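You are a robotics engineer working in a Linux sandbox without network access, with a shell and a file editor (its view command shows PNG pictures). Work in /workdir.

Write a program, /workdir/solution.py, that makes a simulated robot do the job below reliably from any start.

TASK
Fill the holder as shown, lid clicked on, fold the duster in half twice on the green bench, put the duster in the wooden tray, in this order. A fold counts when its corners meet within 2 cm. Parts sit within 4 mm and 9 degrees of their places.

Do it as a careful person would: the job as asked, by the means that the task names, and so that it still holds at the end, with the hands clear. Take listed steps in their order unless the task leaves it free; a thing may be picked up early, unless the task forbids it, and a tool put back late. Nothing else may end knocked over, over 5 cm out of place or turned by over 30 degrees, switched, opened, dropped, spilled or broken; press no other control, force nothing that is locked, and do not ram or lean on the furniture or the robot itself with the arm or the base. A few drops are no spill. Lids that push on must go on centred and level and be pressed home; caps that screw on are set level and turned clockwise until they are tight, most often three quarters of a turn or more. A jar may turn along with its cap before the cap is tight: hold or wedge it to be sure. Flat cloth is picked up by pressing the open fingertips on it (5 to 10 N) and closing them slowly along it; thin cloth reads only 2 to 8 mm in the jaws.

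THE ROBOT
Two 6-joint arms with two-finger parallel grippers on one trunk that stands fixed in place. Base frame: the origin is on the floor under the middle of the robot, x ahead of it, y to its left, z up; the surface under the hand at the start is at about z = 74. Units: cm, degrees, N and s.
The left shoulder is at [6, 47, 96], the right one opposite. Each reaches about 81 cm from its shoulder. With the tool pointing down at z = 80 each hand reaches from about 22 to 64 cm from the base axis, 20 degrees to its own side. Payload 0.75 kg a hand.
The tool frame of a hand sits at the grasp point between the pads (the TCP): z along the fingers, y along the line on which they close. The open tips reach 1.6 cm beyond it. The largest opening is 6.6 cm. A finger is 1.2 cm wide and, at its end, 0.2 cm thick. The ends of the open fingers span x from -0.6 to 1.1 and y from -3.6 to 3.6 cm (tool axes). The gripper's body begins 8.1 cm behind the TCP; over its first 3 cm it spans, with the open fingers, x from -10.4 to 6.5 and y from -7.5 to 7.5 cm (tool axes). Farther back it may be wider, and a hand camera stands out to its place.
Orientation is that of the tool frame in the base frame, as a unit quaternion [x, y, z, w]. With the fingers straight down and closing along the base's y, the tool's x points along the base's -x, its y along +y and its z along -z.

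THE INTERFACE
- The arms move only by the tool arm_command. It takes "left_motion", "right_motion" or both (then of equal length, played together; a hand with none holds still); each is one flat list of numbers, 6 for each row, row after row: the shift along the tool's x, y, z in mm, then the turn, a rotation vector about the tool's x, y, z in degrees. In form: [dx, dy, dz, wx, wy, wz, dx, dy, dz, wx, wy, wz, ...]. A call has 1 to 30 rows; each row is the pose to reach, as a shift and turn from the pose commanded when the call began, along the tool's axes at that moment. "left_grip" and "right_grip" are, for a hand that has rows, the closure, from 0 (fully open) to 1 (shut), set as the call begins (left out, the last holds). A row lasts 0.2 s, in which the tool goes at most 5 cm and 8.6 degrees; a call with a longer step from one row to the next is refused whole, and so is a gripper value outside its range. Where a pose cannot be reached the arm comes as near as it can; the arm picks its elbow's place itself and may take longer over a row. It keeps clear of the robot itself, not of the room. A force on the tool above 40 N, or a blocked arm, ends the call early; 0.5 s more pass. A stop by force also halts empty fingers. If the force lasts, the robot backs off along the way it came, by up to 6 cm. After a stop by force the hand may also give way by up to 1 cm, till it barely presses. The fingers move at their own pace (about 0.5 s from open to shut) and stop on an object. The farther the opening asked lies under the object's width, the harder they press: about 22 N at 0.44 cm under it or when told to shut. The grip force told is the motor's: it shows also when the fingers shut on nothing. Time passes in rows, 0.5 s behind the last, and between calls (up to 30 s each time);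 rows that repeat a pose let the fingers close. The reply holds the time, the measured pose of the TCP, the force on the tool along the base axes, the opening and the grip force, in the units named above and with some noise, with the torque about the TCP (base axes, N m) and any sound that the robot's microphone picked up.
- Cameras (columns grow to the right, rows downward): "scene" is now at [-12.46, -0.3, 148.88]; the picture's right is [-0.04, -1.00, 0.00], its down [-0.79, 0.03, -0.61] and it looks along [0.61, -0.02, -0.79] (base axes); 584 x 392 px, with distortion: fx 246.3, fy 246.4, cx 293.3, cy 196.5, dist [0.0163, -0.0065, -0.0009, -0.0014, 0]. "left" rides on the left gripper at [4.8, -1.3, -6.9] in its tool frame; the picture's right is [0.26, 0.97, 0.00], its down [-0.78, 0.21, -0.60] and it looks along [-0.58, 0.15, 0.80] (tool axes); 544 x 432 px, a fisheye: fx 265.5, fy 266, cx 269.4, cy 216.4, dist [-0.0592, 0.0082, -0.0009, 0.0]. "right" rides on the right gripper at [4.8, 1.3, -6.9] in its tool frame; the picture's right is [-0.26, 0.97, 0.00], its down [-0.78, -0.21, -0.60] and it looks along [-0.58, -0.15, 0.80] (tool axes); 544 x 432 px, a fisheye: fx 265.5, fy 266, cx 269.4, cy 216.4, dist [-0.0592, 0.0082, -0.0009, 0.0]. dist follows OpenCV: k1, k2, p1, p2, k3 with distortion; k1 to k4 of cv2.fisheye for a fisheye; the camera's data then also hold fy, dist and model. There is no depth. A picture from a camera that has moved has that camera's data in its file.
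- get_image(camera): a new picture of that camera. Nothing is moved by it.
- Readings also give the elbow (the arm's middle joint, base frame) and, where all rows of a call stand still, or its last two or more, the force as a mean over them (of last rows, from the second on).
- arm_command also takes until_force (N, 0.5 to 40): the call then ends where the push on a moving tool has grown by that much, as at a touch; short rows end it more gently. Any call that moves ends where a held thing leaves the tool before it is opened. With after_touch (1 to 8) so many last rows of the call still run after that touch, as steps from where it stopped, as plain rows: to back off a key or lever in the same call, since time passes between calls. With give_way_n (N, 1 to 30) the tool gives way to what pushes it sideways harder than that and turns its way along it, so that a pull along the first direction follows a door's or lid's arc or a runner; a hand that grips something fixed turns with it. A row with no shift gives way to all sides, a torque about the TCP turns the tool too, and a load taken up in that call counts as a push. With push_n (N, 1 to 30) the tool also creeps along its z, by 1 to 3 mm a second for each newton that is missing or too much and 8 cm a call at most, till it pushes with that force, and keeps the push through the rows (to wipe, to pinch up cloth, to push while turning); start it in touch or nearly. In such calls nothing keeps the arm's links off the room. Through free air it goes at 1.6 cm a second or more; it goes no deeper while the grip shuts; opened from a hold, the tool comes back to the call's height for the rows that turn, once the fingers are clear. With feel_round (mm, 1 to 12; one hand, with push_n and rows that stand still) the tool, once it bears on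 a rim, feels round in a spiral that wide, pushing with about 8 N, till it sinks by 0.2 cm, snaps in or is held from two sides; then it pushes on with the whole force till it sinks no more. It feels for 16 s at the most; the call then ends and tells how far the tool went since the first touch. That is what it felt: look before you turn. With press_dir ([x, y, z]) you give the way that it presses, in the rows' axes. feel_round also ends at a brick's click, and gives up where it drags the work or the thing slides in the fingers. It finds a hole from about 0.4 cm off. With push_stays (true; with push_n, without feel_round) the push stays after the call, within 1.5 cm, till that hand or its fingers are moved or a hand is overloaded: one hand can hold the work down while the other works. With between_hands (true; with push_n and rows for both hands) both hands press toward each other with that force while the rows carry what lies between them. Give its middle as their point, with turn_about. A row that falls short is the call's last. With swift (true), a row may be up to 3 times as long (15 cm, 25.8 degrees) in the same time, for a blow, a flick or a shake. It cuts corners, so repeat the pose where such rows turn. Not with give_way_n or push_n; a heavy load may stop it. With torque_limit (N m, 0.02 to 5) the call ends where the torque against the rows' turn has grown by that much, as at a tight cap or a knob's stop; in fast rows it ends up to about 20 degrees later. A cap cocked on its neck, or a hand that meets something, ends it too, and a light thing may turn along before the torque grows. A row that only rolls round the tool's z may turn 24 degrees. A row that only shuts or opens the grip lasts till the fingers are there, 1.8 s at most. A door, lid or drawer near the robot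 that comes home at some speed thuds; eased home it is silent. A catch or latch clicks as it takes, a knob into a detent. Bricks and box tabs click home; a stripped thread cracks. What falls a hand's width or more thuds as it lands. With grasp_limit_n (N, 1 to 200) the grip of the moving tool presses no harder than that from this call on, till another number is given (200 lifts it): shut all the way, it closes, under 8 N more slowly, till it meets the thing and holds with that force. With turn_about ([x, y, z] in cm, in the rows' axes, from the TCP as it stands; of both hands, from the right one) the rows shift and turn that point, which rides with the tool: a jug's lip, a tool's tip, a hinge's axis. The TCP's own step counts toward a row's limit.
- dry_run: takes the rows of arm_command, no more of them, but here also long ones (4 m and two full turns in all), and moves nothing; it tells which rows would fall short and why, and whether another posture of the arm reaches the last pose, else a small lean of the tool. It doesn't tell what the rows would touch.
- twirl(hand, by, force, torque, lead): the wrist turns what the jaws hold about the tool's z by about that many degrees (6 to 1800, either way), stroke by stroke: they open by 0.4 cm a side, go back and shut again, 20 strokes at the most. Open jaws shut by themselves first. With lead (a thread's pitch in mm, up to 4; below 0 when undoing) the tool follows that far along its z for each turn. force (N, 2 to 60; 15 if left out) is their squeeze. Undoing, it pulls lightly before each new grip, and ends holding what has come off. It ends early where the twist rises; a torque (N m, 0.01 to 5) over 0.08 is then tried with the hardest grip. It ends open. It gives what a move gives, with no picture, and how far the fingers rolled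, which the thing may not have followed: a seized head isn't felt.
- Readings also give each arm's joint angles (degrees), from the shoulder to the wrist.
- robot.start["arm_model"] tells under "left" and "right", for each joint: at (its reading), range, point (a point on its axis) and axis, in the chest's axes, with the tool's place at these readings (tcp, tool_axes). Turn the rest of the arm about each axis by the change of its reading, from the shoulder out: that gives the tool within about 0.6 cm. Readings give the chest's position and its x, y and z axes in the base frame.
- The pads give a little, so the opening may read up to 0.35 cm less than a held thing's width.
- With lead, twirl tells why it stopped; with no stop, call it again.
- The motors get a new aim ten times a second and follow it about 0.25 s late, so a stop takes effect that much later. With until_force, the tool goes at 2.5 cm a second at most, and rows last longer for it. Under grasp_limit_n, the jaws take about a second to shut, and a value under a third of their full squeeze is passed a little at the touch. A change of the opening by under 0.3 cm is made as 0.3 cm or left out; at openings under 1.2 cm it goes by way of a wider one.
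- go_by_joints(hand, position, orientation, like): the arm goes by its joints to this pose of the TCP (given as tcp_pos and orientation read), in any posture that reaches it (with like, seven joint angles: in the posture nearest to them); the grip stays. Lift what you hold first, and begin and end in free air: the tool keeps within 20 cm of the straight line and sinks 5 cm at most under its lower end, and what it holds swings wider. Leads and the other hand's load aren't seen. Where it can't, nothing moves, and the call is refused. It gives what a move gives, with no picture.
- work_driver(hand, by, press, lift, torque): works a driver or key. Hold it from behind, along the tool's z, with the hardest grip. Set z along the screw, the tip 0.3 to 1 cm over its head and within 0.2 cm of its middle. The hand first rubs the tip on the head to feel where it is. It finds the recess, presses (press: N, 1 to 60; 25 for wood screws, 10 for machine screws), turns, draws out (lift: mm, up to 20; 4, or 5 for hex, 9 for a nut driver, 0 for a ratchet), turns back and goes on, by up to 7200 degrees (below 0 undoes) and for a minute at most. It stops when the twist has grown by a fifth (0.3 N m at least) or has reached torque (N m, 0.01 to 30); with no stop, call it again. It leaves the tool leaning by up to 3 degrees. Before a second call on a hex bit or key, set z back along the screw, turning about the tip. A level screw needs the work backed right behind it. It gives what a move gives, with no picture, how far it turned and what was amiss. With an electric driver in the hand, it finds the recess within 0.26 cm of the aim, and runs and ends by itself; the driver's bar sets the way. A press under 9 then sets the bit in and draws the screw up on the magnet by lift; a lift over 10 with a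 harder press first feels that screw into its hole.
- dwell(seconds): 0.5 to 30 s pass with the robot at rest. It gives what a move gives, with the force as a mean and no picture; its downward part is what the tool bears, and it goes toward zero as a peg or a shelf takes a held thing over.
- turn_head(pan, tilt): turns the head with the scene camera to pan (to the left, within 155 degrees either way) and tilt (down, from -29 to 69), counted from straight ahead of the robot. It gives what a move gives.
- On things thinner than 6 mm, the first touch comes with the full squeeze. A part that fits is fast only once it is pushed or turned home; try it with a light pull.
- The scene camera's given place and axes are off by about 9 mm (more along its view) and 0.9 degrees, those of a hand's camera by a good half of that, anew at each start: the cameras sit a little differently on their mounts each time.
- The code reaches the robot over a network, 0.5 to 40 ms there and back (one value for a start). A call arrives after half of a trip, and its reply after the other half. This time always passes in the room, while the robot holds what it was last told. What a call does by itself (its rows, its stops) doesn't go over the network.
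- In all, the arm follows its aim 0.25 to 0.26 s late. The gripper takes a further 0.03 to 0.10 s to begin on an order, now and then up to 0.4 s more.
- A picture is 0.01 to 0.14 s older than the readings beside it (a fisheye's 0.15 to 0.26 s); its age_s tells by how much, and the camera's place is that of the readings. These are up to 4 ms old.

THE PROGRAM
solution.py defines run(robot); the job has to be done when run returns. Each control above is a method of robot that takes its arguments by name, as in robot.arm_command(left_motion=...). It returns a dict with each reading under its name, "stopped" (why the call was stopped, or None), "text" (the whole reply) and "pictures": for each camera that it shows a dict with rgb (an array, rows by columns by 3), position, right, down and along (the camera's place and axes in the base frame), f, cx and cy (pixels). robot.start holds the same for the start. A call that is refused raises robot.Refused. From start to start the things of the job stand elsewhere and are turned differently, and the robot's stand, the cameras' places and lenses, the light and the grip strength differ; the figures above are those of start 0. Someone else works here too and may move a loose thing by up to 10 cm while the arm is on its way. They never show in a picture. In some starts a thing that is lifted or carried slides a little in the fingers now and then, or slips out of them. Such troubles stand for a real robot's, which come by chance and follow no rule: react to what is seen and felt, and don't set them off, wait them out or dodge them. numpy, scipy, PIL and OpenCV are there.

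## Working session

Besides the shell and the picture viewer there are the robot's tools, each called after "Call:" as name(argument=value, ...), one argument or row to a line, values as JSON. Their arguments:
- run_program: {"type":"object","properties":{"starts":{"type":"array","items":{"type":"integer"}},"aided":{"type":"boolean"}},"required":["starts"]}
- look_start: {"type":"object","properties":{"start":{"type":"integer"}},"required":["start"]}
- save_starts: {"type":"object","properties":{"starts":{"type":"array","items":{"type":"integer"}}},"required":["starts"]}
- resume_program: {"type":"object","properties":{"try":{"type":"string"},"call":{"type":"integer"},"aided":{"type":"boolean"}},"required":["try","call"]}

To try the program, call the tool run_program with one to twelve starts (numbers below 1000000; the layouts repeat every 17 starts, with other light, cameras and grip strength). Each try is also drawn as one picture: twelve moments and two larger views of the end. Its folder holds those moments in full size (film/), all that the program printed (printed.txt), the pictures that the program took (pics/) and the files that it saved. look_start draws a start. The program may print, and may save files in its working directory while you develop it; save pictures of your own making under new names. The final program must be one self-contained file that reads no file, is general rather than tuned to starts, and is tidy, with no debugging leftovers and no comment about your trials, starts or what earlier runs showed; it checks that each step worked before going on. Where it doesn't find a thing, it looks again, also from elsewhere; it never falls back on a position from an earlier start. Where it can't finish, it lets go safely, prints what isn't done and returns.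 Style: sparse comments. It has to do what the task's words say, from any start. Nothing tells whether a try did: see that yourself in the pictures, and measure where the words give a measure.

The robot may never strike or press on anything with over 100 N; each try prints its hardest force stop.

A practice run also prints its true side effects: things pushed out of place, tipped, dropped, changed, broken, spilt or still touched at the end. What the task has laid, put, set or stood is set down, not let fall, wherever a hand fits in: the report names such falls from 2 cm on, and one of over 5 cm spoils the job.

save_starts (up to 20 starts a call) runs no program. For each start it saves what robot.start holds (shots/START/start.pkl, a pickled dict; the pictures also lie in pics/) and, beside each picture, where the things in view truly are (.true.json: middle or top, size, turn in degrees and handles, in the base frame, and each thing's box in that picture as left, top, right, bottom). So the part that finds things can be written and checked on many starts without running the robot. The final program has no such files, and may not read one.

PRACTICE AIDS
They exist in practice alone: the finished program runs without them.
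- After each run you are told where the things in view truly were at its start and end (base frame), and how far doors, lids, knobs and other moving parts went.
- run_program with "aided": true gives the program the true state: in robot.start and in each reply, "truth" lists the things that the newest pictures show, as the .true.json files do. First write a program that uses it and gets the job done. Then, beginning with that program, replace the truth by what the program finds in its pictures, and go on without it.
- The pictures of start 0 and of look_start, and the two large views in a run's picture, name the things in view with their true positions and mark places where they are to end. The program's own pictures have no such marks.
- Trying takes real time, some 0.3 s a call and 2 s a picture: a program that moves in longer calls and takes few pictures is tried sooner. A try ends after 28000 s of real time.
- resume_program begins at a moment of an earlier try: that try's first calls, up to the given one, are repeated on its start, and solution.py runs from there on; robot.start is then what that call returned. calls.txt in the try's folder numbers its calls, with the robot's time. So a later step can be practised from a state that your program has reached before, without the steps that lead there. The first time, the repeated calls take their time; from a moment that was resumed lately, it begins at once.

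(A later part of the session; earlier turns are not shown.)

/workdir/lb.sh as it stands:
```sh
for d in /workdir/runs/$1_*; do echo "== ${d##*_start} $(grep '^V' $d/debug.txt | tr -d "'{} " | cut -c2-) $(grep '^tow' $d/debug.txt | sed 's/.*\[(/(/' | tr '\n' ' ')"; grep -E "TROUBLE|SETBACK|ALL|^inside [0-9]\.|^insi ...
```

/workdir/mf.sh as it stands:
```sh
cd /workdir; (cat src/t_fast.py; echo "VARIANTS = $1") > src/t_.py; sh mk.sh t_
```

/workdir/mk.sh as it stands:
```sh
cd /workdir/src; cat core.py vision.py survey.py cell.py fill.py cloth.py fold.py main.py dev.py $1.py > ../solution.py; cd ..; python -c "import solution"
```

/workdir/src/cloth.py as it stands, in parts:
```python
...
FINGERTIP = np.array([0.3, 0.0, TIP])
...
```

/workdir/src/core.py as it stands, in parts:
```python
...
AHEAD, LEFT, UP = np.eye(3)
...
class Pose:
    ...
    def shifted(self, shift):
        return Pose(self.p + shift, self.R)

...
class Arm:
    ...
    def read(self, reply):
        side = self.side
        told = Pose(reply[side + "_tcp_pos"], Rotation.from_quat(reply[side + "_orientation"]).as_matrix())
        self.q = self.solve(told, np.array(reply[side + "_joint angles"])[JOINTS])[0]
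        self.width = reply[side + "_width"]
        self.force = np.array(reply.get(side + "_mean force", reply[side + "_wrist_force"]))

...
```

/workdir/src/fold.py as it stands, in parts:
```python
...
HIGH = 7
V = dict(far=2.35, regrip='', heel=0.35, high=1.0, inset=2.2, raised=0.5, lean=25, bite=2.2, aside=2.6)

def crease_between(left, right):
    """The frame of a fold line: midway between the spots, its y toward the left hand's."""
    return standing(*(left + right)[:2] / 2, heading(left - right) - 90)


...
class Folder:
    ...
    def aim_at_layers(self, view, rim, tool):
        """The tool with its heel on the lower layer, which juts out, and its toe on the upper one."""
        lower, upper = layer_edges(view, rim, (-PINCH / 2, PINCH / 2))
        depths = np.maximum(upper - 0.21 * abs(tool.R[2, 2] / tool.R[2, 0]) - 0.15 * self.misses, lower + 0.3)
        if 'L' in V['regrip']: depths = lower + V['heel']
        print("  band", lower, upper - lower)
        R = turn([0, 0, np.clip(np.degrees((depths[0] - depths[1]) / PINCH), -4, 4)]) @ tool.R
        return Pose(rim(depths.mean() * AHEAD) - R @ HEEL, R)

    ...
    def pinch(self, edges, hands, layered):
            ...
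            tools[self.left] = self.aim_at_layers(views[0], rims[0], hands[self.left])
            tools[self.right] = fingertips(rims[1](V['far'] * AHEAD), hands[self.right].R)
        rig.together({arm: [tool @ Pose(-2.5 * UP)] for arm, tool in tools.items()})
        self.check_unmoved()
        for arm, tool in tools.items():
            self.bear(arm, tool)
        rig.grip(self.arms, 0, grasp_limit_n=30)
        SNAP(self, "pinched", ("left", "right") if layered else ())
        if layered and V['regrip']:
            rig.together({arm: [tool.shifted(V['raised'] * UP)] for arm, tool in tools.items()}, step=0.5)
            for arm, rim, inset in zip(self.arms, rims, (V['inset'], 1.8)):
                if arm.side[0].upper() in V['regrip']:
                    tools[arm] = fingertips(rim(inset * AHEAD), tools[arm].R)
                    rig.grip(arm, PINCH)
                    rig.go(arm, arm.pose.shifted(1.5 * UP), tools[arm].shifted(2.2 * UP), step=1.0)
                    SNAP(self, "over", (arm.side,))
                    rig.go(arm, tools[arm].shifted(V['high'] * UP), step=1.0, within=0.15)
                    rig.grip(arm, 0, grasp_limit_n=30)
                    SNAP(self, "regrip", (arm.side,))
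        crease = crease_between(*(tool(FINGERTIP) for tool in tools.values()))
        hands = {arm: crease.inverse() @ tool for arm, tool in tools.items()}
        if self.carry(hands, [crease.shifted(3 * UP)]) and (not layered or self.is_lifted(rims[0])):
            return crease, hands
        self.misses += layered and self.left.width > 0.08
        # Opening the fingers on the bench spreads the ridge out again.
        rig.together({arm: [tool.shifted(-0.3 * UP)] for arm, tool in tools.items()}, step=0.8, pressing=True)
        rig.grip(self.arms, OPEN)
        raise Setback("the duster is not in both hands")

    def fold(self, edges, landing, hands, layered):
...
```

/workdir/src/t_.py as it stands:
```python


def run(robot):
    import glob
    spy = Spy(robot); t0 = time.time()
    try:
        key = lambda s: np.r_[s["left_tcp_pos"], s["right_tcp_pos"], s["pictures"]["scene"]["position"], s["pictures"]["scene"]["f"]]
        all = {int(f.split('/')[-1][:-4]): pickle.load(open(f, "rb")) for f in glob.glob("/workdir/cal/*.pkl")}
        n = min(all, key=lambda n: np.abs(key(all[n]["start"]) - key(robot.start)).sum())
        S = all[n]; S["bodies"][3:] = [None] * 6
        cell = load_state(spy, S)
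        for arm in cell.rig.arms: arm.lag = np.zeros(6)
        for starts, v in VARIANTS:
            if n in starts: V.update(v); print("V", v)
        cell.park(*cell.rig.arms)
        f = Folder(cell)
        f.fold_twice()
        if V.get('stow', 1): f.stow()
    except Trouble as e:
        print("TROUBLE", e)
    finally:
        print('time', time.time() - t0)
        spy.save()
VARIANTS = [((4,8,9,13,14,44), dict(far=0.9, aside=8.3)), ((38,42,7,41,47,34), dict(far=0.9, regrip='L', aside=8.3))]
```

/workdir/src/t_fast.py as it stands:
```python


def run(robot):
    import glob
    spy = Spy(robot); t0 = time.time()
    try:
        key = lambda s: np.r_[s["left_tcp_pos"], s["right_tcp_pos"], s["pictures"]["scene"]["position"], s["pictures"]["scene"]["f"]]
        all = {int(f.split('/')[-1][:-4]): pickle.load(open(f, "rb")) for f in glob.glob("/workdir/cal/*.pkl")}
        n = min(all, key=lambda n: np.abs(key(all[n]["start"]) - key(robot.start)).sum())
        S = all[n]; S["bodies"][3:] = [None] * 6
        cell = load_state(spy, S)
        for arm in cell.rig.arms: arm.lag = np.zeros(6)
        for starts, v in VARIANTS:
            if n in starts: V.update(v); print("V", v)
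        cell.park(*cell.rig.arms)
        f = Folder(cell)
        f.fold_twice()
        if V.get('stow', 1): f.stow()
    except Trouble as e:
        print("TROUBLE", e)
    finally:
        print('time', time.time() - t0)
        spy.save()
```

```bash
cd /workdir && for d in runs/090_* runs/092_*; do echo "== $d $(grep '^V' $d/debug.txt)"; grep -E "outline|hanging" $d/debug.txt | sed 's/area.*ext [0-9.]* [0-9.]*//' | cut -c1-130; done | head -130
```

```text
== runs/090_start0 
42 outline  c3 65.8 13.4 c0 -34.2 0.7 c1-2 -34.2 0.8 c2 -0.1 -34.4
64 hanging c3 21.8 15.3 c0 -0.9 0.8 c1-2 -0.1 0.8 c2 -0.8 -34.3 w 0.21 0.18
72 outline  c3 29.7 15.0 c0 -0.3 0.7 c1-2 -0.3 0.7 c2 -1.2 -34.4
104 outline  c3 31.7 15.4 c0 0 0.6 c1-2 0.4 -0.6 c2 -6.0 -29.3
130 hanging c3 22.1 0.1 x 0.9 -0.9 -0.1 y 0.6 2.0 2.2 z 1.2 4.1 3.4 ALL 4.6 w 0.23 0.18
139 outline  c3 26.6 1.2 x 1.0 4.4 3.8 y 1.3 3.0 3.2 ALL 5.3
166 outline  c3 37.3 -25.4 x 1.1 3.7 3.2 y 1.9 2.6 2.9 ALL 4.5
== runs/090_start13 
41 outline  c3 61.0 21.2 c0 -34.1 2.5 c1-2 -34.1 2.5 c2 -1.8 -34.3
59 hanging c3 21.1 15.4 c0 0 0.7 c1-2 -0.9 0.6 c2 0.4 -34.2 w 0.23 0.2
67 outline  c3 29.0 15.4 c0 -0.4 0.6 c1-2 -0.3 0.5 c2 0.1 -34.3
94 hanging c3 21.5 2.5 x -0.1 -1.8 -1.7 y 0.8 -0.9 -0.8 ALL 2.4 w 0.26 0.17
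103 outline  c3 28.1 2.6 x 0.4 0.2 -0.2 y 1.2 -0.1 0 ALL 1.4
127 outline  c3 38.6 -26.5 x 0.7 0.2 -0.1 y 1.5 0 -0.1 ALL 1.8
== runs/090_start14 
42 outline  c3 63.8 14.0 c0 -34.1 0.9 c1-2 -34.1 0.8 c2 -0.3 -34.3
61 hanging c3 20.9 13.7 c0 -0.1 0.8 c1-2 -1.0 0.7 c2 1.1 -34.3 w 0.21 0.21
69 outline  c3 29.5 13.7 c0 -0.3 0.7 c1-2 -0.5 0.7 c2 1.0 -34.4
93 hanging c3 21.7 3.1 x 0.5 -1.7 -1.6 y 0.5 -0.7 -0.9 z 0.3 0.6 0 ALL 2.5 w 0.27 0.17
101 outline  c3 29.6 2.7 x 0.4 0.4 -0.1 y 0.8 0.7 0.3 ALL 0.9
125 outline  c3 53.1 -26.7 x 0.5 0.4 -0.1 y 1.2 -0.3 -0.6 z 0.6 0.2 0 ALL 2.0
== runs/090_start2 
42 outline  c3 73.1 8.0 c0 -34.2 0.1 c1-2 -34.1 0 c2 0.5 -34.3
== runs/090_start3 
41 outline  c3 54.8 20 c0 -34.0 -2.6 c1-2 -34.0 -2.7 c2 3.3 -34.1
59 hanging c3 21.0 13.0 c0 0 0.7 c1-2 -0.2 0.7 c2 0.1 -34.2 w 0.18 0.2
67 outline  c3 29.6 13.6 c0 -0.7 0.7 c1-2 -0.3 0.6 c2 -1.5 -34.3
93 hanging c3 21.9 2.7 x 0.1 -2.9 -1.9 y 0.2 -1.8 -0.9 ALL 3.6 w 0.22 0.18
102 outline  c3 27.1 2.0 x 0.8 -0.1 0.1 y 0.9 -0.7 -0.1 ALL 1.8
111 outline  c3 27.1 2.0 x 0.8 -0.1 0.1 y 0.9 -0.7 -0.1 ALL 1.8
119 outline  c3 27.1 2.0 x 0.8 -0.1 0.1 y 0.9 -0.7 -0.1 ALL 1.8
== runs/090_start4 
41 outline  c3 60.7 10.7 c0 -34.0 1.7 c1-2 -34.2 1.5 c2 -0.8 -34.2
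63 hanging c3 21.9 12.4 c0 -0.3 1.0 c1-2 -0.5 0.9 c2 -0.6 -34.2 w 0.24 0.19
71 outline  c3 29.2 12.8 c0 -0.6 0.7 c1-2 -0.3 0.6 c2 -1.5 -34.3
98 hanging c3 21.5 2.7 x 0.4 -1.0 -1.3 y 0.1 -0.6 -1.0 z -0.1 2.7 0.1 ALL 3.2 w 0.24 0.22
107 outline  c3 27.1 1.8 x -0.1 2.4 0.1 y 0.7 0.1 -0.3 ALL 2.6
135 outline  c3 45.1 -29.5 x 0.1 2.1 -0.1 y 0.9 -0.2 -0.6 ALL 2.3
== runs/090_start8 
41 outline  c3 64.6 11.8 c0 -34.1 1.6 c1-2 -34.1 1.5 c2 -0.8 -34.2
61 hanging c3 21.4 11.4 c0 -0.2 0.7 c1-2 -0.1 0.5 c2 -0.5 -34.2 w 0.2 0.2
69 outline  c3 29.3 11.6 c0 -0.5 0.7 c1-2 -0.2 0.5 c2 -0.5 -34.2
94 hanging c3 22.1 1.8 x 0.2 -1.9 -1.5 y 0.7 -0.8 -0.9 z 0.3 0.5 0 ALL 2.6 w 0.26 0.2
102 outline  c3 28.4 2.1 x 0.5 0.2 -0.2 y 1.1 0.1 -0.2 ALL 1.5
128 outline  c3 44.9 -38.9 x 0.8 0.1 -0.1 y 1.7 0 -0.4 ALL 2.3
== runs/090_start9 
41 outline  c3 59.7 15.0 c0 -34.2 -1.8 c1-2 -34.2 -1.8 c2 2.5 -34.3
59 hanging c3 21.0 12.5 c0 -0.5 0.9 c1-2 -0.6 0.8 c2 0.2 -34.3 w 0.2 0.2
67 outline  c3 29.7 12.6 c0 -0.6 0.8 c1-2 -0.4 0.7 c2 -1.5 -34.3
95 hanging c3 21.7 2.8 x 0.1 -2.1 -1.5 y 0.5 -1.6 -1.4 ALL 3.1 w 0.22 0.2
103 outline  c3 27.5 1.9 x 0.3 0.2 -0.1 y 1.0 -1.2 -1.0 ALL 2.2
125 outline  c3 27.5 2.0 x 0.3 0.2 -0.1 y 1.0 -1.2 -1.0 ALL 2.2
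144 outline  c3 27.5 2.2 x 0.3 0.2 -0.1 y 1.0 -1.2 -1.0 ALL 2.2
== runs/092_start13 V {'far': 0.9, 'aside': 8.3}
4 outline  c3 61.0 21.2 c0 -34.1 2.5 c1-2 -34.1 2.5 c2 -1.8 -34.3
23 hanging c3 20.9 15.2 c0 -0.1 0.8 c1-2 -0.8 0.6 c2 0.8 -34.1 w 0.2 0.23
31 outline  c3 28.8 15.3 c0 -0.4 0.6 c1-2 -0.3 0.5 c2 0.3 -34.3
57 hanging c3 22.2 -0.1 x -0.1 -3.0 -3.1 y 0.5 -1.0 -0.5 ALL 3.3 w 0.26 0.17
65 outline  c3 27.5 -1.4 x 0.2 0 -0.1 y 1.1 1.7 1.9 ALL 1.9
92 outline  c3 55.3 -22.6 x 0.1 0.2 -0.1 y 0.9 0.6 0.9 ALL 0.9
== runs/092_start14 V {'far': 0.9, 'aside': 8.3}
4 outline  c3 63.8 14.0 c0 -34.1 0.9 c1-2 -34.1 0.8 c2 -0.3 -34.3
26 hanging c3 21.7 13.7 c0 -0.9 1.0 c1-2 -1.0 0.9 c2 0.6 -34.3 w 0.21 0.23
34 outline  c3 29.9 14.1 c0 -0.3 0.7 c1-2 -0.2 0.8 c2 -0.8 -34.4
62 hanging c3 22.4 -2.5 x 0.1 -4.1 -1.1 y -0.2 -1.5 -0.5 ALL 4.4 w 0.25 0.17
70 outline  c3 28.5 -3.8 x 0.2 -0.3 -0.2 y 0.4 0.9 1.4 ALL 1.4
93 outline  c3 49.6 -25.3 x 0.2 0.1 0 y 0.5 0.2 0.7 ALL 0.7
== runs/092_start34 V {'far': 0.9, 'regrip': 'L', 'aside': 8.3}
4 outline  c3 65.8 13.4 c0 -34.2 0.7 c1-2 -34.2 0.8 c2 -0.1 -34.4
25 hanging c3 20.7 16.2 c0 -0.1 0.6 c1-2 -0.2 0.6 c2 0.5 -34.3 w 0.2 0.2
33 outline  c3 29.9 16.3 c0 -0.4 0.6 c1-2 -0.2 0.5 c2 0 -34.3
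55 outline  c3 29.9 16.3 c0 -0.4 0.6 c1-2 -0.2 0.4 c2 -0.1 -34.2
91 hanging c3 21.7 -1.6 x 0.7 -2.3 -1.5 y 0.3 -0.4 -0.3 ALL 3.1 w 0.28 0.21
100 outline  c3 28.9 -0.5 x 1.4 -0.2 -0.3 y -3.1 0 -0.3 ALL 3.5
125 outline  c3 58.1 -30.8 x 1.1 0.1 -0.2 y 1.1 -0.7 -0.7 ALL 2.2
== runs/092_start38 V {'far': 0.9, 'regrip': 'L', 'aside': 8.3}
4 outline  c3 60.7 10.7 c0 -34.0 1.7 c1-2 -34.2 1.6 c2 -0.8 -34.3
24 hanging c3 21.3 12.1 c0 -0.4 0.8 c1-2 -0.8 0.8 c2 -0.1 -34.3 w 0.2 0.18
33 outline  c3 29.2 12.4 c0 -0.5 0.8 c1-2 -0.5 0.7 c2 -0.9 -34.3
67 hanging c3 21.8 -1.6 x -0.1 -1.5 -1.4 y 0.9 0.5 -0.5 z 0.2 0.6 0.1 ALL 1.9 w 0.26 0.16
75 outline  c3 27.0 -2.0 x 0.5 0.5 -0.2 y 1.9 2.1 0.9 ALL 2.2
98 outline  c3 64.2 -30.1 x 0.5 0.4 0.1 y 2.4 1.4 0.6 ALL 2.4
== runs/092_start4 V {'far': 0.9, 'aside': 8.3}
4 outline  c3 60.7 10.7 c0 -34.0 1.7 c1-2 -34.2 1.5 c2 -0.8 -34.2
22 hanging c3 22.3 11.5 c0 -0.9 0.9 c1-2 -1.1 0.8 c2 0 -34.2 w 0.19 0.19
30 outline  c3 29.5 12.0 c0 -0.6 0.7 c1-2 -0.2 0.7 c2 -0.7 -34.4
55 hanging c3 22.4 -0.7 x 1.4 -2.6 -3.0 y -2.6 -0.2 0.2 z -1.1 1.5 0.1 ALL 5.4 w 0.22 0.19
63 outline  c3 28.0 -1.7 x -0.8 0.8 -0.3 y -2.5 2.1 2.4 ALL 4.9
90 outline  c3 64.7 -30.3 x -0.4 2.1 0.1 y -2.0 0.4 0.6 ALL 3.4
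== runs/092_start41 V {'far': 0.9, 'regrip': 'L', 'aside': 8.3}
4 outline  c3 64.0 2.6 c0 -33.9 4.4 c1-2 -33.9 4.3 c2 -3.7 -34.1
23 hanging c3 20.8 12.3 c0 -0.2 0.7 c1-2 -0.4 0.7 c2 1.1 -34.3 w 0.2 0.2
32 outline  c3 28.6 11.9 c0 -0.4 0.7 c1-2 -0.4 0.7 c2 0.9 -34.4
71 outline  c3 29.5 11.9 c0 0 0.6 c1-2 -0.2 1.2 c2 -1.1 -32.9
105 hanging c3 21.3 -3.0 x 1.0 -2.1 -1.4 y 0.1 -1.7 -1.3 z -0.5 -0.5 -1.0 ALL 3.6 w 0.17 0.2
113 outline  c3 28.6 -3.5 x -0.1 -0.9 -1.0 y 1.0 -0.8 -0.3 ALL 2.0
137 outline  c3 46.1 -39.2 x -0.1 -0.6 -0.4 y 1.2 -0.5 -0.3 ALL 1.8
== runs/092_start42 V {'far': 0.9, 'regrip': 'L', 'aside': 8.3}
4 outline  c3 64.6 11.9 c0 -34.1 1.5 c1-2 -34.1 1.5 c2 -0.8 -34.3
24 hanging c3 20.6 11.3 c0 -0.1 1.0 c1-2 -0.3 0.6 c2 0.5 -33.9 w 0.21 0.21
32 outline  c3 29.1 11.6 c0 -0.4 1.0 c1-2 -0.6 0.7 c2 -0.1 -34.1
65 hanging c3 21.9 2.3 x 0.1 -1.3 -0.6 y 0.7 0.1 -1.3 z 0.1 0.7 0.1 ALL 2.1 w 0.32 0.21
73 outline  c3 27.9 1.3 x 0.3 0.7 -0.2 y 1.4 2.1 0.5 ALL 2.2
97 outline  c3 53.1 -32.9 x 0.1 0.5 0.1 y 1.3 2.1 0.2 ALL 2.1
== runs/092_start44 V {'far': 0.9, 'aside': 8.3}
4 outline  c3 65.1 4.6 c0 -34.0 3.3 c1-2 -34.0 3.2 c2 -2.6 -34.2
24 hanging c3 21.1 12.1 c0 -0.5 0.7 c1-2 -0.5 0.7 c2 0 -34.3 w 0.19 0.21
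32 outline  c3 29.8 12.0 c0 -0.4 0.8 c1-2 -0.1 0.6 c2 -0.9 -34.1
58 hanging c3 21.3 -1.7 x 1.3 -2.4 0.3 y 0.8 3.0 3.1 z -0.6 0 -1.3 ALL 4.3 w 0.21 0.17
67 outline  c3 29.8 -3.0 x -0.3 -0.4 -1.5 y 1.1 4.6 4.6 ALL 4.8
75 outline  c3 29.8 -3.0 x -0.3 -0.4 -1.5 y 1.1 4.6 4.6 ALL 4.8
83 outline  c3 29.8 -3.0 x -0.3 -0.4 -1.5 y 1.1 4.6 4.6 ALL 4.8
== runs/092_start47 V {'far': 0.9, 'regrip': 'L', 'aside': 8.3}
4 outline  c3 61.0 21.2 c0 -34.1 2.5 c1-2 -34.1 2.5 c2 -1.8 -34.3
23 hanging c3 21.0 14.9 c0 -0.1 0.8 c1-2 -1.4 0.5 c2 0.8 -34.0 w 0.2 0.2
31 outline  c3 29.2 15.3 c0 -0.4 0.6 c1-2 -0.5 0.5 c2 0.7 -34.4
62 hanging c3 22.5 0 x 0.2 -3.4 -3.9 y -0.4 0.5 -1.1 z 0 3.1 -0.1 ALL 4.8 w 0.23 0.16
70 outline  c3 29.5 1.0 x 0.1 3.1 -0.5 y -2.3 1.6 0.8 ALL 4.9
93 outline  c3 54.3 -21.4 x 0.2 3.4 -0.6 y -1.1 1.7 0.7 ALL 4.2
== runs/092_start7 V {'far': 0.9, 'regrip': 'L', 'aside': 8.3}
4 outline  c3 64.0 2.6 c0 -33.9 4.4 c1-2 -33.9 4.3 c2 -3.7 -34.1
26 hanging c3 20.8 11.8 c0 -0.2 0.9 c1-2 -0.5 0.4 c2 0.6 -33.8 w 0.2 0.2
34 outline  c3 29.2 12.0 c0 -0.7 0.7 c1-2 -0.2 0.5 c2 0.8 -34.2
64 hanging c3 22.1 -4.4 x 0.2 -1.3 -1.3 y -0.8 1.5 2.7 z 0.6 0.7 -0.1 ALL 3.9 w 0.2 0.17
72 outline  c3 27.8 -4.7 x 0.6 0.7 0.1 y -0.2 2.8 4.0 ALL 4.2
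95 outline  c3 45.4 -39.6 x 0.6 2.6 0.3 y -0.3 2.6 3.1 ALL 3.6
== runs/092_start8 V {'far': 0.9, 'aside': 8.3}
4 outline  c3 64.6 11.8 c0 -34.1 1.6 c1-2 -34.1 1.5 c2 -0.8 -34.2
24 hanging c3 20.8 11.5 c0 -0.1 0.8 c1-2 -0.4 0.6 c2 0.5 -34.1 w 0.2 0.23
```

```bash
cd /workdir && cp src/fold.py src/fold_092.py && python - <<'E'
s=open('src/fold.py').read()
a=s.index("        if layered and V['regrip']:"); b=s.index("        crease = crease_between(*(tool(FINGERTIP)")
s=s[:a]+s[b:]
s=s.replace("        if 'L' in V['regrip']: depths = lower + V['heel']\n","")
s=s.replace("V = dict(far=2.35, regrip='', heel=0.35, high=1.0, inset=2.2, raised=0.5, lean=25, bite=2.2, aside=2.6)","V = dict(far=2.35, lean=25, bite=2.2, aside=8.3, spread=0.0)")
s=s.replace("""            return crease, hands
""","""            return crease, {arm: tool.shifted(layered * V['spread'] / 2 * side * LEFT) for (arm, tool), side in zip(hands.items(), (1, -1))}
""")
open('src/fold.py','w').write(s)
E
sh mf.sh "[((13,14,4,8,9,3), dict(far=2.35, spread=1.0)), ((47,38,42,37,12,34), dict(far=1.6, spread=1.0))]"
```

```text
(no output)
```

Call:
run_program(
  starts=[13,14,4,8,9,3,47,38,42,37,12,34],
  aided=true,
)

```text
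start 13: the program ran to its end; ended at 181 s after 90 calls; force stops 0; side effects: none; picture: runs/093_start13/film.png
truly, at the start (base frame, cm): polish tin middle [45.0, 33.1, 76.1], turned -153.0 degrees; lemon oil bottle middle [44.9, 61.3, 78.7], turned 135.0 degrees; round wax brush middle [48.6, 40.9, 79.6], turned -35.0 degrees; pale filler stick middle [49.1, 54.9, 77.1], turned -142.0 degrees; dark filler stick middle [36.3, 27.8, 77.1], turned -67.0 degrees; red lid middle [33.7, 49.2, 74.6], turned 39.0 degrees; duster middle [43.5, 4.9, 74.0], its own corners [[26.9, 23.7, 74.1], [25.1, -10.6, 74.1], [59.2, -13.1, 74.1], [61.0, 21.2, 74.1]], 100% lying open; green bench top [65.0, 7.0, 74.0], turned -90.0 degrees; wooden tray top [48.6, -33.5, 74.5], turned -78.0 degrees; wooden tray middle [48.6, -33.5, 75.5], turned -78.0 degrees
truly, at the end (base frame, cm): polish tin middle [45.0, 33.1, 76.1], turned -153.0 degrees; lemon oil bottle middle [44.9, 61.3, 78.7], turned 135.0 degrees; round wax brush middle [48.6, 40.9, 79.6], turned -35.0 degrees; pale filler stick middle [49.1, 54.9, 77.1], turned -142.0 degrees; dark filler stick middle [36.3, 27.8, 77.1], turned -67.0 degrees; red lid middle [33.7, 49.2, 74.6], turned 39.0 degrees; duster middle [49.9, -31.5, 74.9], its own corners [[57.0, -22.0, 74.6], [58.1, -24.8, 74.8], [55.9, -21.7, 74.8], [56.3, -21.7, 74.7]], 27% lying open; green bench top [65.0, 7.0, 74.0], turned -90.0 degrees; wooden tray top [48.6, -33.5, 74.5], turned -78.0 degrees; wooden tray middle [48.6, -33.5, 75.5], turned -78.0 degrees

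start 14: the program ran to its end; ended at 202 s after 94 calls; force stops 0; side effects: none; picture: runs/093_start14/film.png
truly, at the start (base frame, cm): polish tin middle [42.9, 17.9, 76.1], turned -173.0 degrees; lemon oil bottle middle [39.8, 43.7, 78.7], turned 147.0 degrees; round wax brush middle [44.9, 34.7, 79.6], turned -68.0 degrees; pale filler stick middle [45.1, 24.0, 77.1], turned -115.0 degrees; dark filler stick middle [28.2, 32.2, 77.1], turned -125.0 degrees; red lid middle [37.4, 34.0, 74.6], turned -174.0 degrees; duster middle [47.0, -3.1, 74.0], its own corners [[29.7, 14.9, 74.1], [29.4, -19.5, 74.1], [63.5, -20.3, 74.1], [63.8, 14.0, 74.1]], 100% lying open; green bench top [65.0, -3.0, 74.0], turned -90.0 degrees; wooden tray top [44.2, -36.3, 74.5], turned -78.0 degrees
truly, at the end (base frame, cm): polish tin middle [42.9, 17.9, 76.1], turned -173.0 degrees; lemon oil bottle middle [39.8, 43.7, 78.7], turned 147.0 degrees; round wax brush middle [44.9, 34.7, 79.6], turned -68.0 degrees; pale filler stick middle [45.1, 24.0, 77.1], turned -115.0 degrees; dark filler stick middle [28.2, 32.2, 77.1], turned -125.0 degrees; red lid middle [37.4, 34.0, 74.6], turned -174.0 degrees; duster middle [44.3, -35.1, 75.0], its own corners [[51.1, -25.9, 74.6], [51.2, -27.5, 74.9], [50.8, -25.4, 74.7], [51.0, -25.6, 74.7]], 26% lying open; green bench top [65.0, -3.0, 74.0], turned -90.0 degrees; wooden tray top [44.2, -36.3, 74.5], turned -78.0 degrees; wooden tray middle [44.2, -36.3, 75.5], turned -78.0 degrees

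start 4: the program ran to its end; ended at 185 s after 87 calls; force stops 0; side effects: none; picture: runs/093_start4/film.png
truly, at the start (base frame, cm): polish tin middle [45.1, 20.2, 76.1], turned 174.0 degrees; lemon oil bottle middle [28.2, 36.7, 78.7], turned 114.0 degrees; round wax brush middle [55.0, 48.4, 79.6], turned 48.0 degrees; pale filler stick middle [42.3, 38.7, 77.1], turned -110.0 degrees; dark filler stick middle [47.3, 27.7, 77.1], turned 65.0 degrees; red lid middle [36.2, 23.6, 74.6], turned 104.0 degrees; duster middle [43.7, -6.0, 74.0], its own corners [[26.7, 12.4, 74.1], [25.7, -22.0, 74.1], [59.9, -23.5, 74.1], [60.7, 10.7, 74.1]], 100% lying open; green bench top [65.0, -3.0, 74.0], turned -90.0 degrees; wooden tray top [55.1, -39.1, 74.5], turned -94.0 degrees
truly, at the end (base frame, cm): polish tin middle [45.1, 20.2, 76.1], turned 174.0 degrees; lemon oil bottle middle [28.2, 36.7, 78.7], turned 114.0 degrees; round wax brush middle [55.0, 48.4, 79.6], turned 48.0 degrees; pale filler stick middle [42.3, 38.7, 77.1], turned -110.0 degrees; dark filler stick middle [47.3, 27.7, 77.1], turned 65.0 degrees; red lid middle [36.2, 23.6, 74.6], turned 104.0 degrees; duster middle [56.0, -37.7, 75.0], its own corners [[65.0, -30.9, 74.6], [65.4, -33.0, 74.9], [65.5, -30.6, 74.8], [65.0, -30.6, 74.7]], 25% lying open; green bench top [65.0, -3.0, 74.0], turned -90.0 degrees; wooden tray top [55.1, -39.1, 74.5], turned -94.0 degrees; wooden tray middle [55.1, -39.1, 75.5], turned -94.0 degrees

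start 8: the program ran to its end; ended at 188 s after 91 calls; force stops 0; side effects: none; picture: runs/093_start8/film.png
truly, at the start (base frame, cm): polish tin middle [40.7, 20.7, 76.1], turned -104.0 degrees; lemon oil bottle middle [41.3, 39.5, 78.7], turned -97.0 degrees; round wax brush middle [49.6, 29.5, 79.6], turned 103.0 degrees; pale filler stick middle [37.8, 32.3, 77.1], turned 117.0 degrees; dark filler stick middle [56.9, 46.0, 77.1], turned -82.0 degrees; red lid middle [29.5, 40.2, 74.6], turned 76.0 degrees; duster middle [47.6, -4.9, 74.0], its own corners [[30.5, 13.4, 74.1], [29.7, -20.9, 74.1], [63.8, -22.4, 74.1], [64.6, 11.8, 74.1]], 100% lying open; green bench top [65.0, -3.0, 74.0], turned -90.0 degrees; wooden tray top [55.9, -43.3, 74.5], turned -63.0 degrees
truly, at the end (base frame, cm): polish tin middle [40.7, 20.7, 76.1], turned -104.0 degrees; lemon oil bottle middle [41.3, 39.5, 78.7], turned -97.0 degrees; round wax brush middle [49.6, 29.5, 79.6], turned 103.0 degrees; pale filler stick middle [37.8, 32.3, 77.1], turned 117.0 degrees; dark filler stick middle [56.9, 46.0, 77.1], turned -82.0 degrees; red lid middle [29.5, 40.2, 74.6], turned 76.0 degrees; duster middle [54.7, -39.7, 75.0], its own corners [[60.4, -28.2, 74.6], [58.5, -31.4, 74.9], [57.3, -29.2, 76.0], [59.1, -28.4, 74.9]], 27% lying open; green bench top [65.0, -3.0, 74.0], turned -90.0 degrees; wooden tray top [55.9, -43.3, 74.5], turned -63.0 degrees; wooden tray middle [55.9, -43.3, 75.5], turned -63.0 degrees

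start 9: the program ran to its end; ended at 193 s after 95 calls; force stops 0; side effects: none; picture: runs/093_start9/film.png
truly, at the start (base frame, cm): polish tin middle [40.1, 29.4, 76.1], turned 36.0 degrees; lemon oil bottle middle [41.5, 17.8, 78.7], turned 180.0 degrees; round wax brush middle [41.0, 39.8, 79.6], turned -85.0 degrees; pale filler stick middle [32.5, 30.5, 77.1], turned -55.0 degrees; dark filler stick middle [47.7, 43.1, 77.1], turned 42.0 degrees; red lid middle [41.7, 47.8, 74.6], turned 80.0 degrees; duster middle [44.3, -3.4, 74.0], its own corners [[25.5, 13.2, 74.1], [28.0, -21.1, 74.1], [62.2, -19.3, 74.1], [59.7, 15.0, 74.1]], 100% lying open; green bench top [65.0, -3.0, 74.0], turned -90.0 degrees; wooden tray top [55.9, -44.2, 74.5], turned -75.0 degrees
truly, at the end (base frame, cm): polish tin middle [40.1, 29.4, 76.1], turned 36.0 degrees; lemon oil bottle middle [41.5, 17.8, 78.7], turned 180.0 degrees; round wax brush middle [41.0, 39.8, 79.6], turned -85.0 degrees; pale filler stick middle [32.5, 30.5, 77.1], turned -55.0 degrees; dark filler stick middle [47.7, 43.1, 77.1], turned 42.0 degrees; red lid middle [41.7, 47.8, 74.6], turned 80.0 degrees; duster middle [54.8, -41.0, 74.8], its own corners [[61.7, -31.3, 74.6], [60.5, -31.7, 74.9], [60.0, -30.8, 74.9], [60.1, -30.8, 74.7]], 28% lying open; green bench top [65.0, -3.0, 74.0], turned -90.0 degrees; wooden tray top [55.9, -44.2, 74.5], turned -75.0 degrees; wooden tray middle [55.9, -44.2, 75.5], turned -75.0 degrees

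start 3: the program ran to its end; ended at 177 s after 91 calls; force stops 0; side effects: none; picture: runs/093_start3/film.png
truly, at the start (base frame, cm): polish tin middle [36.4, 29.0, 76.1], turned -5.0 degrees; lemon oil bottle middle [26.7, 48.6, 78.7], turned 24.0 degrees; round wax brush middle [24.7, 40.5, 79.6], turned -137.0 degrees; pale filler stick middle [30.2, 33.5, 77.1], turned -83.0 degrees; dark filler stick middle [39.6, 57.8, 77.1], turned -53.0 degrees; red lid middle [27.3, 26.4, 74.6], turned 106.0 degrees; duster middle [39.9, 1.3, 74.0], its own corners [[20.8, 17.4, 74.1], [24.1, -16.8, 74.1], [58.1, -14.1, 74.1], [54.8, 20.0, 74.1]], 100% lying open; green bench top [60.0, 2.0, 74.0], turned -90.0 degrees; wooden tray middle [47.4, -35.8, 75.5], turned -75.0 degrees
truly, at the end (base frame, cm): polish tin middle [36.4, 29.0, 76.1], turned -5.0 degrees; lemon oil bottle middle [26.7, 48.6, 78.7], turned 24.0 degrees; round wax brush middle [24.7, 40.5, 79.6], turned -137.0 degrees; pale filler stick middle [30.2, 33.5, 77.1], turned -83.0 degrees; dark filler stick middle [39.6, 57.8, 77.1], turned -53.0 degrees; red lid middle [27.3, 26.4, 74.6], turned 106.0 degrees; duster middle [47.1, -33.9, 74.8], its own corners [[52.3, -24.0, 74.6], [54.7, -25.2, 74.7], [52.6, -23.6, 74.7], [52.1, -23.8, 74.6]], 27% lying open; green bench top [60.0, 2.0, 74.0], turned -90.0 degrees; wooden tray top [47.4, -35.8, 74.5], turned -75.0 degrees; wooden tray middle [47.4, -35.8, 75.5], turned -75.0 degrees

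start 47: the program ran to its end; ended at 181 s after 87 calls; force stops 0; side effects: none; picture: runs/093_start47/film.png
truly, at the start (base frame, cm): polish tin middle [45.0, 33.1, 76.1], turned -153.0 degrees; lemon oil bottle middle [44.9, 61.2, 78.7], turned 135.0 degrees; round wax brush middle [48.6, 40.9, 79.6], turned -35.0 degrees; pale filler stick middle [49.1, 54.9, 77.1], turned -142.0 degrees; dark filler stick middle [36.3, 27.8, 77.1], turned -67.0 degrees; red lid middle [33.7, 49.2, 74.6], turned 39.0 degrees; duster middle [43.5, 4.9, 74.0], its own corners [[26.9, 23.7, 74.1], [25.1, -10.6, 74.1], [59.2, -13.1, 74.1], [61.0, 21.2, 74.1]], 100% lying open; green bench top [65.0, 7.0, 74.0], turned -90.0 degrees; wooden tray top [48.5, -33.5, 74.5], turned -78.0 degrees; wooden tray middle [48.5, -33.5, 75.5], turned -78.0 degrees
truly, at the end (base frame, cm): polish tin middle [45.0, 33.1, 76.1], turned -153.0 degrees; lemon oil bottle middle [44.9, 61.2, 78.7], turned 135.0 degrees; round wax brush middle [48.6, 40.9, 79.6], turned -35.0 degrees; pale filler stick middle [49.1, 54.9, 77.1], turned -142.0 degrees; dark filler stick middle [36.3, 27.8, 77.1], turned -67.0 degrees; red lid middle [33.7, 49.2, 74.6], turned 39.0 degrees; duster middle [49.0, -31.4, 74.9], its own corners [[57.2, -22.6, 74.6], [54.9, -22.6, 74.9], [56.4, -22.6, 74.8], [56.7, -22.6, 74.7]], 26% lying open; green bench top [65.0, 7.0, 74.0], turned -90.0 degrees; wooden tray top [48.5, -33.5, 74.5], turned -78.0 degrees; wooden tray middle [48.5, -33.5, 75.5], turned -78.0 degrees

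start 38: the program ran to its end; ended at 188 s after 94 calls; force stops 0; side effects: none; picture: runs/093_start38/film.png
truly, at the start (base frame, cm): polish tin middle [45.1, 20.2, 76.1], turned 174.0 degrees; lemon oil bottle middle [28.3, 36.7, 78.7], turned 114.0 degrees; round wax brush middle [55.0, 48.4, 79.6], turned 48.0 degrees; pale filler stick middle [42.3, 38.7, 77.1], turned -110.0 degrees; dark filler stick middle [47.3, 27.7, 77.1], turned 65.0 degrees; red lid middle [36.2, 23.6, 74.6], turned 104.0 degrees; duster middle [43.7, -6.0, 74.0], its own corners [[26.7, 12.4, 74.1], [25.7, -22.0, 74.1], [59.9, -23.6, 74.1], [60.7, 10.7, 74.1]], 100% lying open; green bench top [65.0, -3.0, 74.0], turned -90.0 degrees; wooden tray top [55.1, -39.1, 74.5], turned -94.0 degrees
truly, at the end (base frame, cm): polish tin middle [45.1, 20.2, 76.1], turned 174.0 degrees; lemon oil bottle middle [28.3, 36.7, 78.7], turned 114.0 degrees; round wax brush middle [55.0, 48.4, 79.6], turned 48.0 degrees; pale filler stick middle [42.3, 38.7, 77.1], turned -110.0 degrees; dark filler stick middle [47.3, 27.7, 77.1], turned 65.0 degrees; red lid middle [36.2, 23.6, 74.6], turned 104.0 degrees; duster middle [57.4, -37.8, 74.8], its own corners [[67.6, -31.8, 74.6], [66.5, -32.4, 74.9], [67.0, -31.6, 74.8], [67.0, -31.4, 74.7]], 27% lying open; green bench top [65.0, -3.0, 74.0], turned -90.0 degrees; wooden tray top [55.1, -39.1, 74.5], turned -94.0 degrees; wooden tray middle [55.1, -39.1, 75.5], turned -94.0 degrees

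start 42: the program ran to its end; ended at 198 s after 94 calls; force stops 0; side effects: none; picture: runs/093_start42/film.png
truly, at the start (base frame, cm): polish tin middle [40.7, 20.7, 76.1], turned -104.0 degrees; lemon oil bottle middle [41.3, 39.5, 78.7], turned -97.0 degrees; round wax brush middle [49.6, 29.5, 79.6], turned 103.0 degrees; pale filler stick middle [37.8, 32.3, 77.1], turned 117.0 degrees; dark filler stick middle [56.9, 46.0, 77.1], turned -82.0 degrees; red lid middle [29.5, 40.2, 74.6], turned 76.0 degrees; duster middle [47.6, -4.9, 74.0], its own corners [[30.5, 13.4, 74.1], [29.7, -20.9, 74.1], [63.8, -22.4, 74.1], [64.6, 11.9, 74.1]], 100% lying open; green bench top [65.0, -3.0, 74.0], turned -90.0 degrees; wooden tray top [55.9, -43.3, 74.5], turned -63.0 degrees
truly, at the end (base frame, cm): polish tin middle [40.7, 20.7, 76.1], turned -104.0 degrees; lemon oil bottle middle [41.3, 39.5, 78.7], turned -97.0 degrees; round wax brush middle [49.6, 29.5, 79.6], turned 103.0 degrees; pale filler stick middle [37.8, 32.3, 77.1], turned 117.0 degrees; dark filler stick middle [56.9, 46.0, 77.1], turned -82.0 degrees; red lid middle [29.5, 40.2, 74.6], turned 76.0 degrees; duster middle [57.9, -41.9, 75.4], its own corners [[61.4, -31.6, 74.6], [60.3, -31.3, 74.9], [61.6, -30.6, 74.6], [60.1, -31.8, 74.7]], 25% lying open; green bench top [65.0, -3.0, 74.0], turned -90.0 degrees; wooden tray top [55.9, -43.3, 74.5], turned -63.0 degrees; wooden tray middle [55.9, -43.3, 75.5], turned -63.0 degrees

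start 37: the program ran to its end; ended at 180 s after 85 calls; force stops 0; side effects: none; picture: runs/093_start37/film.png
truly, at the start (base frame, cm): polish tin middle [36.4, 29.0, 76.1], turned -5.0 degrees; lemon oil bottle middle [26.7, 48.6, 78.7], turned 24.0 degrees; round wax brush middle [24.7, 40.5, 79.6], turned -137.0 degrees; pale filler stick middle [30.2, 33.5, 77.1], turned -83.0 degrees; dark filler stick middle [39.6, 57.8, 77.1], turned -53.0 degrees; red lid middle [27.3, 26.4, 74.6], turned 106.0 degrees; duster middle [39.9, 1.3, 74.0], its own corners [[20.8, 17.4, 74.1], [24.0, -16.8, 74.1], [58.1, -14.2, 74.1], [54.8, 20.0, 74.1]], 100% lying open; green bench top [60.0, 2.0, 74.0], turned -90.0 degrees; wooden tray top [47.4, -35.8, 74.5], turned -75.0 degrees
truly, at the end (base frame, cm): polish tin middle [36.4, 29.0, 76.1], turned -5.0 degrees; lemon oil bottle middle [26.7, 48.6, 78.7], turned 24.0 degrees; round wax brush middle [24.7, 40.5, 79.6], turned -137.0 degrees; pale filler stick middle [30.2, 33.5, 77.1], turned -83.0 degrees; dark filler stick middle [39.6, 57.8, 77.1], turned -53.0 degrees; red lid middle [27.3, 26.4, 74.6], turned 106.0 degrees; duster middle [47.5, -33.8, 74.9], its own corners [[54.7, -24.2, 74.6], [52.2, -24.3, 74.9], [54.0, -24.1, 74.8], [54.1, -24.1, 74.7]], 26% lying open; green bench top [60.0, 2.0, 74.0], turned -90.0 degrees; wooden tray top [47.4, -35.8, 74.5], turned -75.0 degrees; wooden tray middle [47.4, -35.8, 75.5], turned -75.0 degrees

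start 12: the program ran to its end; ended at 184 s after 88 calls; force stops 0; side effects: none; picture: runs/093_start12/film.png
truly, at the start (base frame, cm): polish tin middle [27.4, 36.7, 76.1], turned -134.0 degrees; lemon oil bottle middle [26.7, 26.8, 78.7], turned 75.0 degrees; round wax brush middle [38.6, 44.1, 79.6], turned 120.0 degrees; pale filler stick middle [32.4, 51.0, 77.1], turned -79.0 degrees; dark filler stick middle [37.2, 35.7, 77.1], turned 15.0 degrees; red lid middle [31.7, 19.6, 74.6], turned 16.0 degrees; duster middle [40.2, -0.9, 74.0], its own corners [[23.2, 17.5, 74.1], [22.2, -16.9, 74.1], [56.4, -18.5, 74.1], [57.2, 15.8, 74.1]], 100% lying open; green bench top [60.0, -3.0, 74.0], turned -90.0 degrees; wooden tray top [51.3, -44.4, 74.5], turned -96.0 degrees
truly, at the end (base frame, cm): polish tin middle [27.4, 36.7, 76.1], turned -134.0 degrees; lemon oil bottle middle [26.7, 26.8, 78.7], turned 75.0 degrees; round wax brush middle [38.6, 44.1, 79.6], turned 120.0 degrees; pale filler stick middle [32.4, 51.0, 77.1], turned -79.0 degrees; dark filler stick middle [37.2, 35.7, 77.1], turned 15.0 degrees; red lid middle [31.7, 19.6, 74.6], turned 16.0 degrees; duster middle [52.3, -41.5, 74.9], its own corners [[62.9, -36.2, 74.6], [61.7, -36.4, 74.9], [61.2, -34.5, 74.7], [61.7, -34.7, 74.7]], 27% lying open; green bench top [60.0, -3.0, 74.0], turned -90.0 degrees; wooden tray top [51.3, -44.4, 74.5], turned -96.0 degrees; wooden tray middle [51.3, -44.4, 75.5], turned -96.0 degrees

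start 34: the program ran to its end; ended at 190 s after 96 calls; force stops 0; side effects: none; picture: runs/093_start34/film.png
truly, at the start (base frame, cm): polish tin middle [42.6, 28.0, 76.1], turned -127.0 degrees; lemon oil bottle middle [49.0, 45.1, 78.7], turned 162.0 degrees; round wax brush middle [49.6, 22.2, 79.6], turned -173.0 degrees; pale filler stick middle [43.6, 42.2, 77.1], turned 76.0 degrees; dark filler stick middle [29.1, 27.3, 77.1], turned -91.0 degrees; red lid middle [39.0, 18.1, 74.6], turned 103.0 degrees; duster middle [49.1, -3.8, 74.0], its own corners [[31.6, 14.1, 74.1], [31.5, -20.2, 74.1], [65.7, -21.0, 74.1], [65.8, 13.4, 74.1]], 100% lying open; green bench top [65.0, -3.0, 74.0], turned -90.0 degrees; wooden tray top [45.5, -36.4, 74.5], turned -105.0 degrees; leaflet middle [80.7, 25.6, 87.3], turned -107.0 degrees
truly, at the end (base frame, cm): polish tin middle [42.6, 28.0, 76.1], turned -127.0 degrees; lemon oil bottle middle [49.0, 45.1, 78.7], turned 162.0 degrees; round wax brush middle [49.6, 22.2, 79.6], turned -173.0 degrees; pale filler stick middle [43.6, 42.2, 77.1], turned 76.0 degrees; dark filler stick middle [29.1, 27.3, 77.1], turned -91.0 degrees; red lid middle [39.0, 18.1, 74.6], turned 103.0 degrees; duster middle [46.8, -34.8, 75.0], its own corners [[58.7, -30.8, 74.6], [56.1, -30.9, 74.9], [56.5, -29.7, 74.8], [57.7, -30.4, 74.7]], 27% lying open; green bench top [65.0, -3.0, 74.0], turned -90.0 degrees; wooden tray top [45.5, -36.4, 74.5], turned -105.0 degrees; wooden tray middle [45.5, -36.4, 75.5], turned -105.0 degrees
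```

```bash
cd /workdir && cat > lc.sh <<'E'
for d in /workdir/runs/$1_*; do echo "${d##*_start} $(grep '^V' $d/debug.txt | tr -d "'{} " | cut -c2-) | $(grep -E "ALL|TROUBLE|SETBACK" $d/debug.txt | grep -vE "${X:-gripped|towed}" | sed 's/ c3 [^xc]*x/ x/; s/ area.*ext [0-9.]* [0-9.]*//; s/ w [0-9.]* / w /; s/^[0-9]* //; s/outline //; s/hanging/H/' | cut -c1-80 | tr '\n' '|')"; done
E
sh lc.sh 093
```

```text
12 far:1.6,spread:1.0 | H x -0.1 -1.0 -0.6 y 0.8 1.2 0.8 z -0.1 1.5 0.2 ALL 2.2 w 0.19|x 0.9 0.8 0 y 1.8 1.2 -0.2 ALL 2.2|x 1.2 1.7 -0.1 y 1.5 0.4 -0.5 ALL 2.4|
13 far:2.35,spread:1.0 | H x 0.4 -0.3 -0.6 y 0.1 0.3 -1.1 z 0.3 3.1 0 ALL 3.4 w 0.17|x 0.4 2.7 0 y 0.4 1.4 -0.1 ALL 3.1|x 0.4 3.3 -0.1 y 0.7 1.4 -0.4 ALL 3.8|
14 far:2.35,spread:1.0 | H x 1.6 -1.7 -2.1 y 0.2 0 -0.3 z 0.2 3.0 0.1 ALL 4.3 w 0.17|x 0.3 2.6 -0.1 y 0.1 -0.4 -0.4 ALL 2.7|x 0.3 1.9 -0.2 y 0.1 -0.1 -0.2 ALL 2.1|
3 far:2.35,spread:1.0 | H x 0.2 -1.2 -1.5 y 0 1.0 -0.8 z 0.3 2.9 0.1 ALL 3.3 w 0.18|x 0 2.4 -0.3 y 0.1 2.4 0.9 ALL 3.4|x 0.2 2.0 -0.1 y 0.1 2.2 0.5 ALL 3.0|
34 far:1.6,spread:1.0 | H x 0.2 -0.7 -0.5 y 0.8 -1.4 -1.0 ALL 2.4 w 0.19|x 0.2 0.2 0.1 y 1.0 -0.9 -0.9 ALL 1.9|x 0 1.1 -0.2 y 1.1 -1.3 -1.4 ALL 2.6|
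37 far:1.6,spread:1.0 | H x 0.6 -1.8 -1.9 y -0.2 -1.6 0.2 ALL 2.8 w 0.16|x 0.6 -0.9 -0.4 y 0.4 -1.3 0.7 ALL 2.3|x 0.2 -0.2 0 y 0.6 -1.9 -0.1 ALL 2.5|
38 far:1.6,spread:1.0 | H x 0.3 -1.7 -1.1 y 0.7 0 -0.1 z 0.3 0.7 -0.1 ALL 2.2 w 0.16|x 0.6 0.5 -0.1 y 0.8 1.0 0.7 ALL 1.2|x 0.3 1.1 0.2 y 0.7 -0.3 0 ALL 1.3|
4 far:2.35,spread:1.0 | H x 1.2 -0.7 -1.0 y -0.1 0.9 0.5 z 0 3.1 -0.1 ALL 3.8 w 0.19|x 0.2 2.7 -0.2 y -0.2 0.8 0.6 ALL 2.9|x 0.3 2.3 -0.1 y 0.1 0.8 0.5 ALL 2.4|
42 far:1.6,spread:1.0 | H x 0.1 -3.6 -1.9 y 0.4 -0.8 0 z 0.2 0.5 -0.3 ALL 3.9 w 0.18|x 0.1 -1.1 -0.7 y 1.0 0.5 2.1 z -0.1 0.7 -0.1 ALL 2.2|x 0.5 -0.3 -0.3 y 1.2 0.4 1.9 ALL 1.9|
47 far:1.6,spread:1.0 | H x 0.1 -2.4 -1.6 y 0.2 -2.3 -0.2 ALL 3.5 w 0.16|x 0.1 -0.4 -0.1 y 0.5 -1.8 -0.2 ALL 2.4|x 0 -0.2 0 y 0.5 -1.8 -0.3 ALL 2.3|
8 far:2.35,spread:1.0 | H x 0.3 -2.1 -1.8 y 0.5 -0.9 -1.1 z 0.3 0.6 0 ALL 2.8 w 0.17|x 0.3 0.2 -0.1 y 1.4 -0.7 -1.2 ALL 2.6|x 0.3 2.5 0 y 1.3 -1.7 -2.0 z -0.3 0 1.1 ALL 3.7|
9 far:2.35,spread:1.0 | H x 0 -1.5 -1.4 y 0.7 -1.0 -1.2 z 0.4 0.5 0 ALL 2.4 w 0.2|x 0.7 0.4 0 y 1.4 0.5 0.2 ALL 1.6|x 0.9 1.0 0 y 1.4 0.2 -0.1 ALL 1.8|
```

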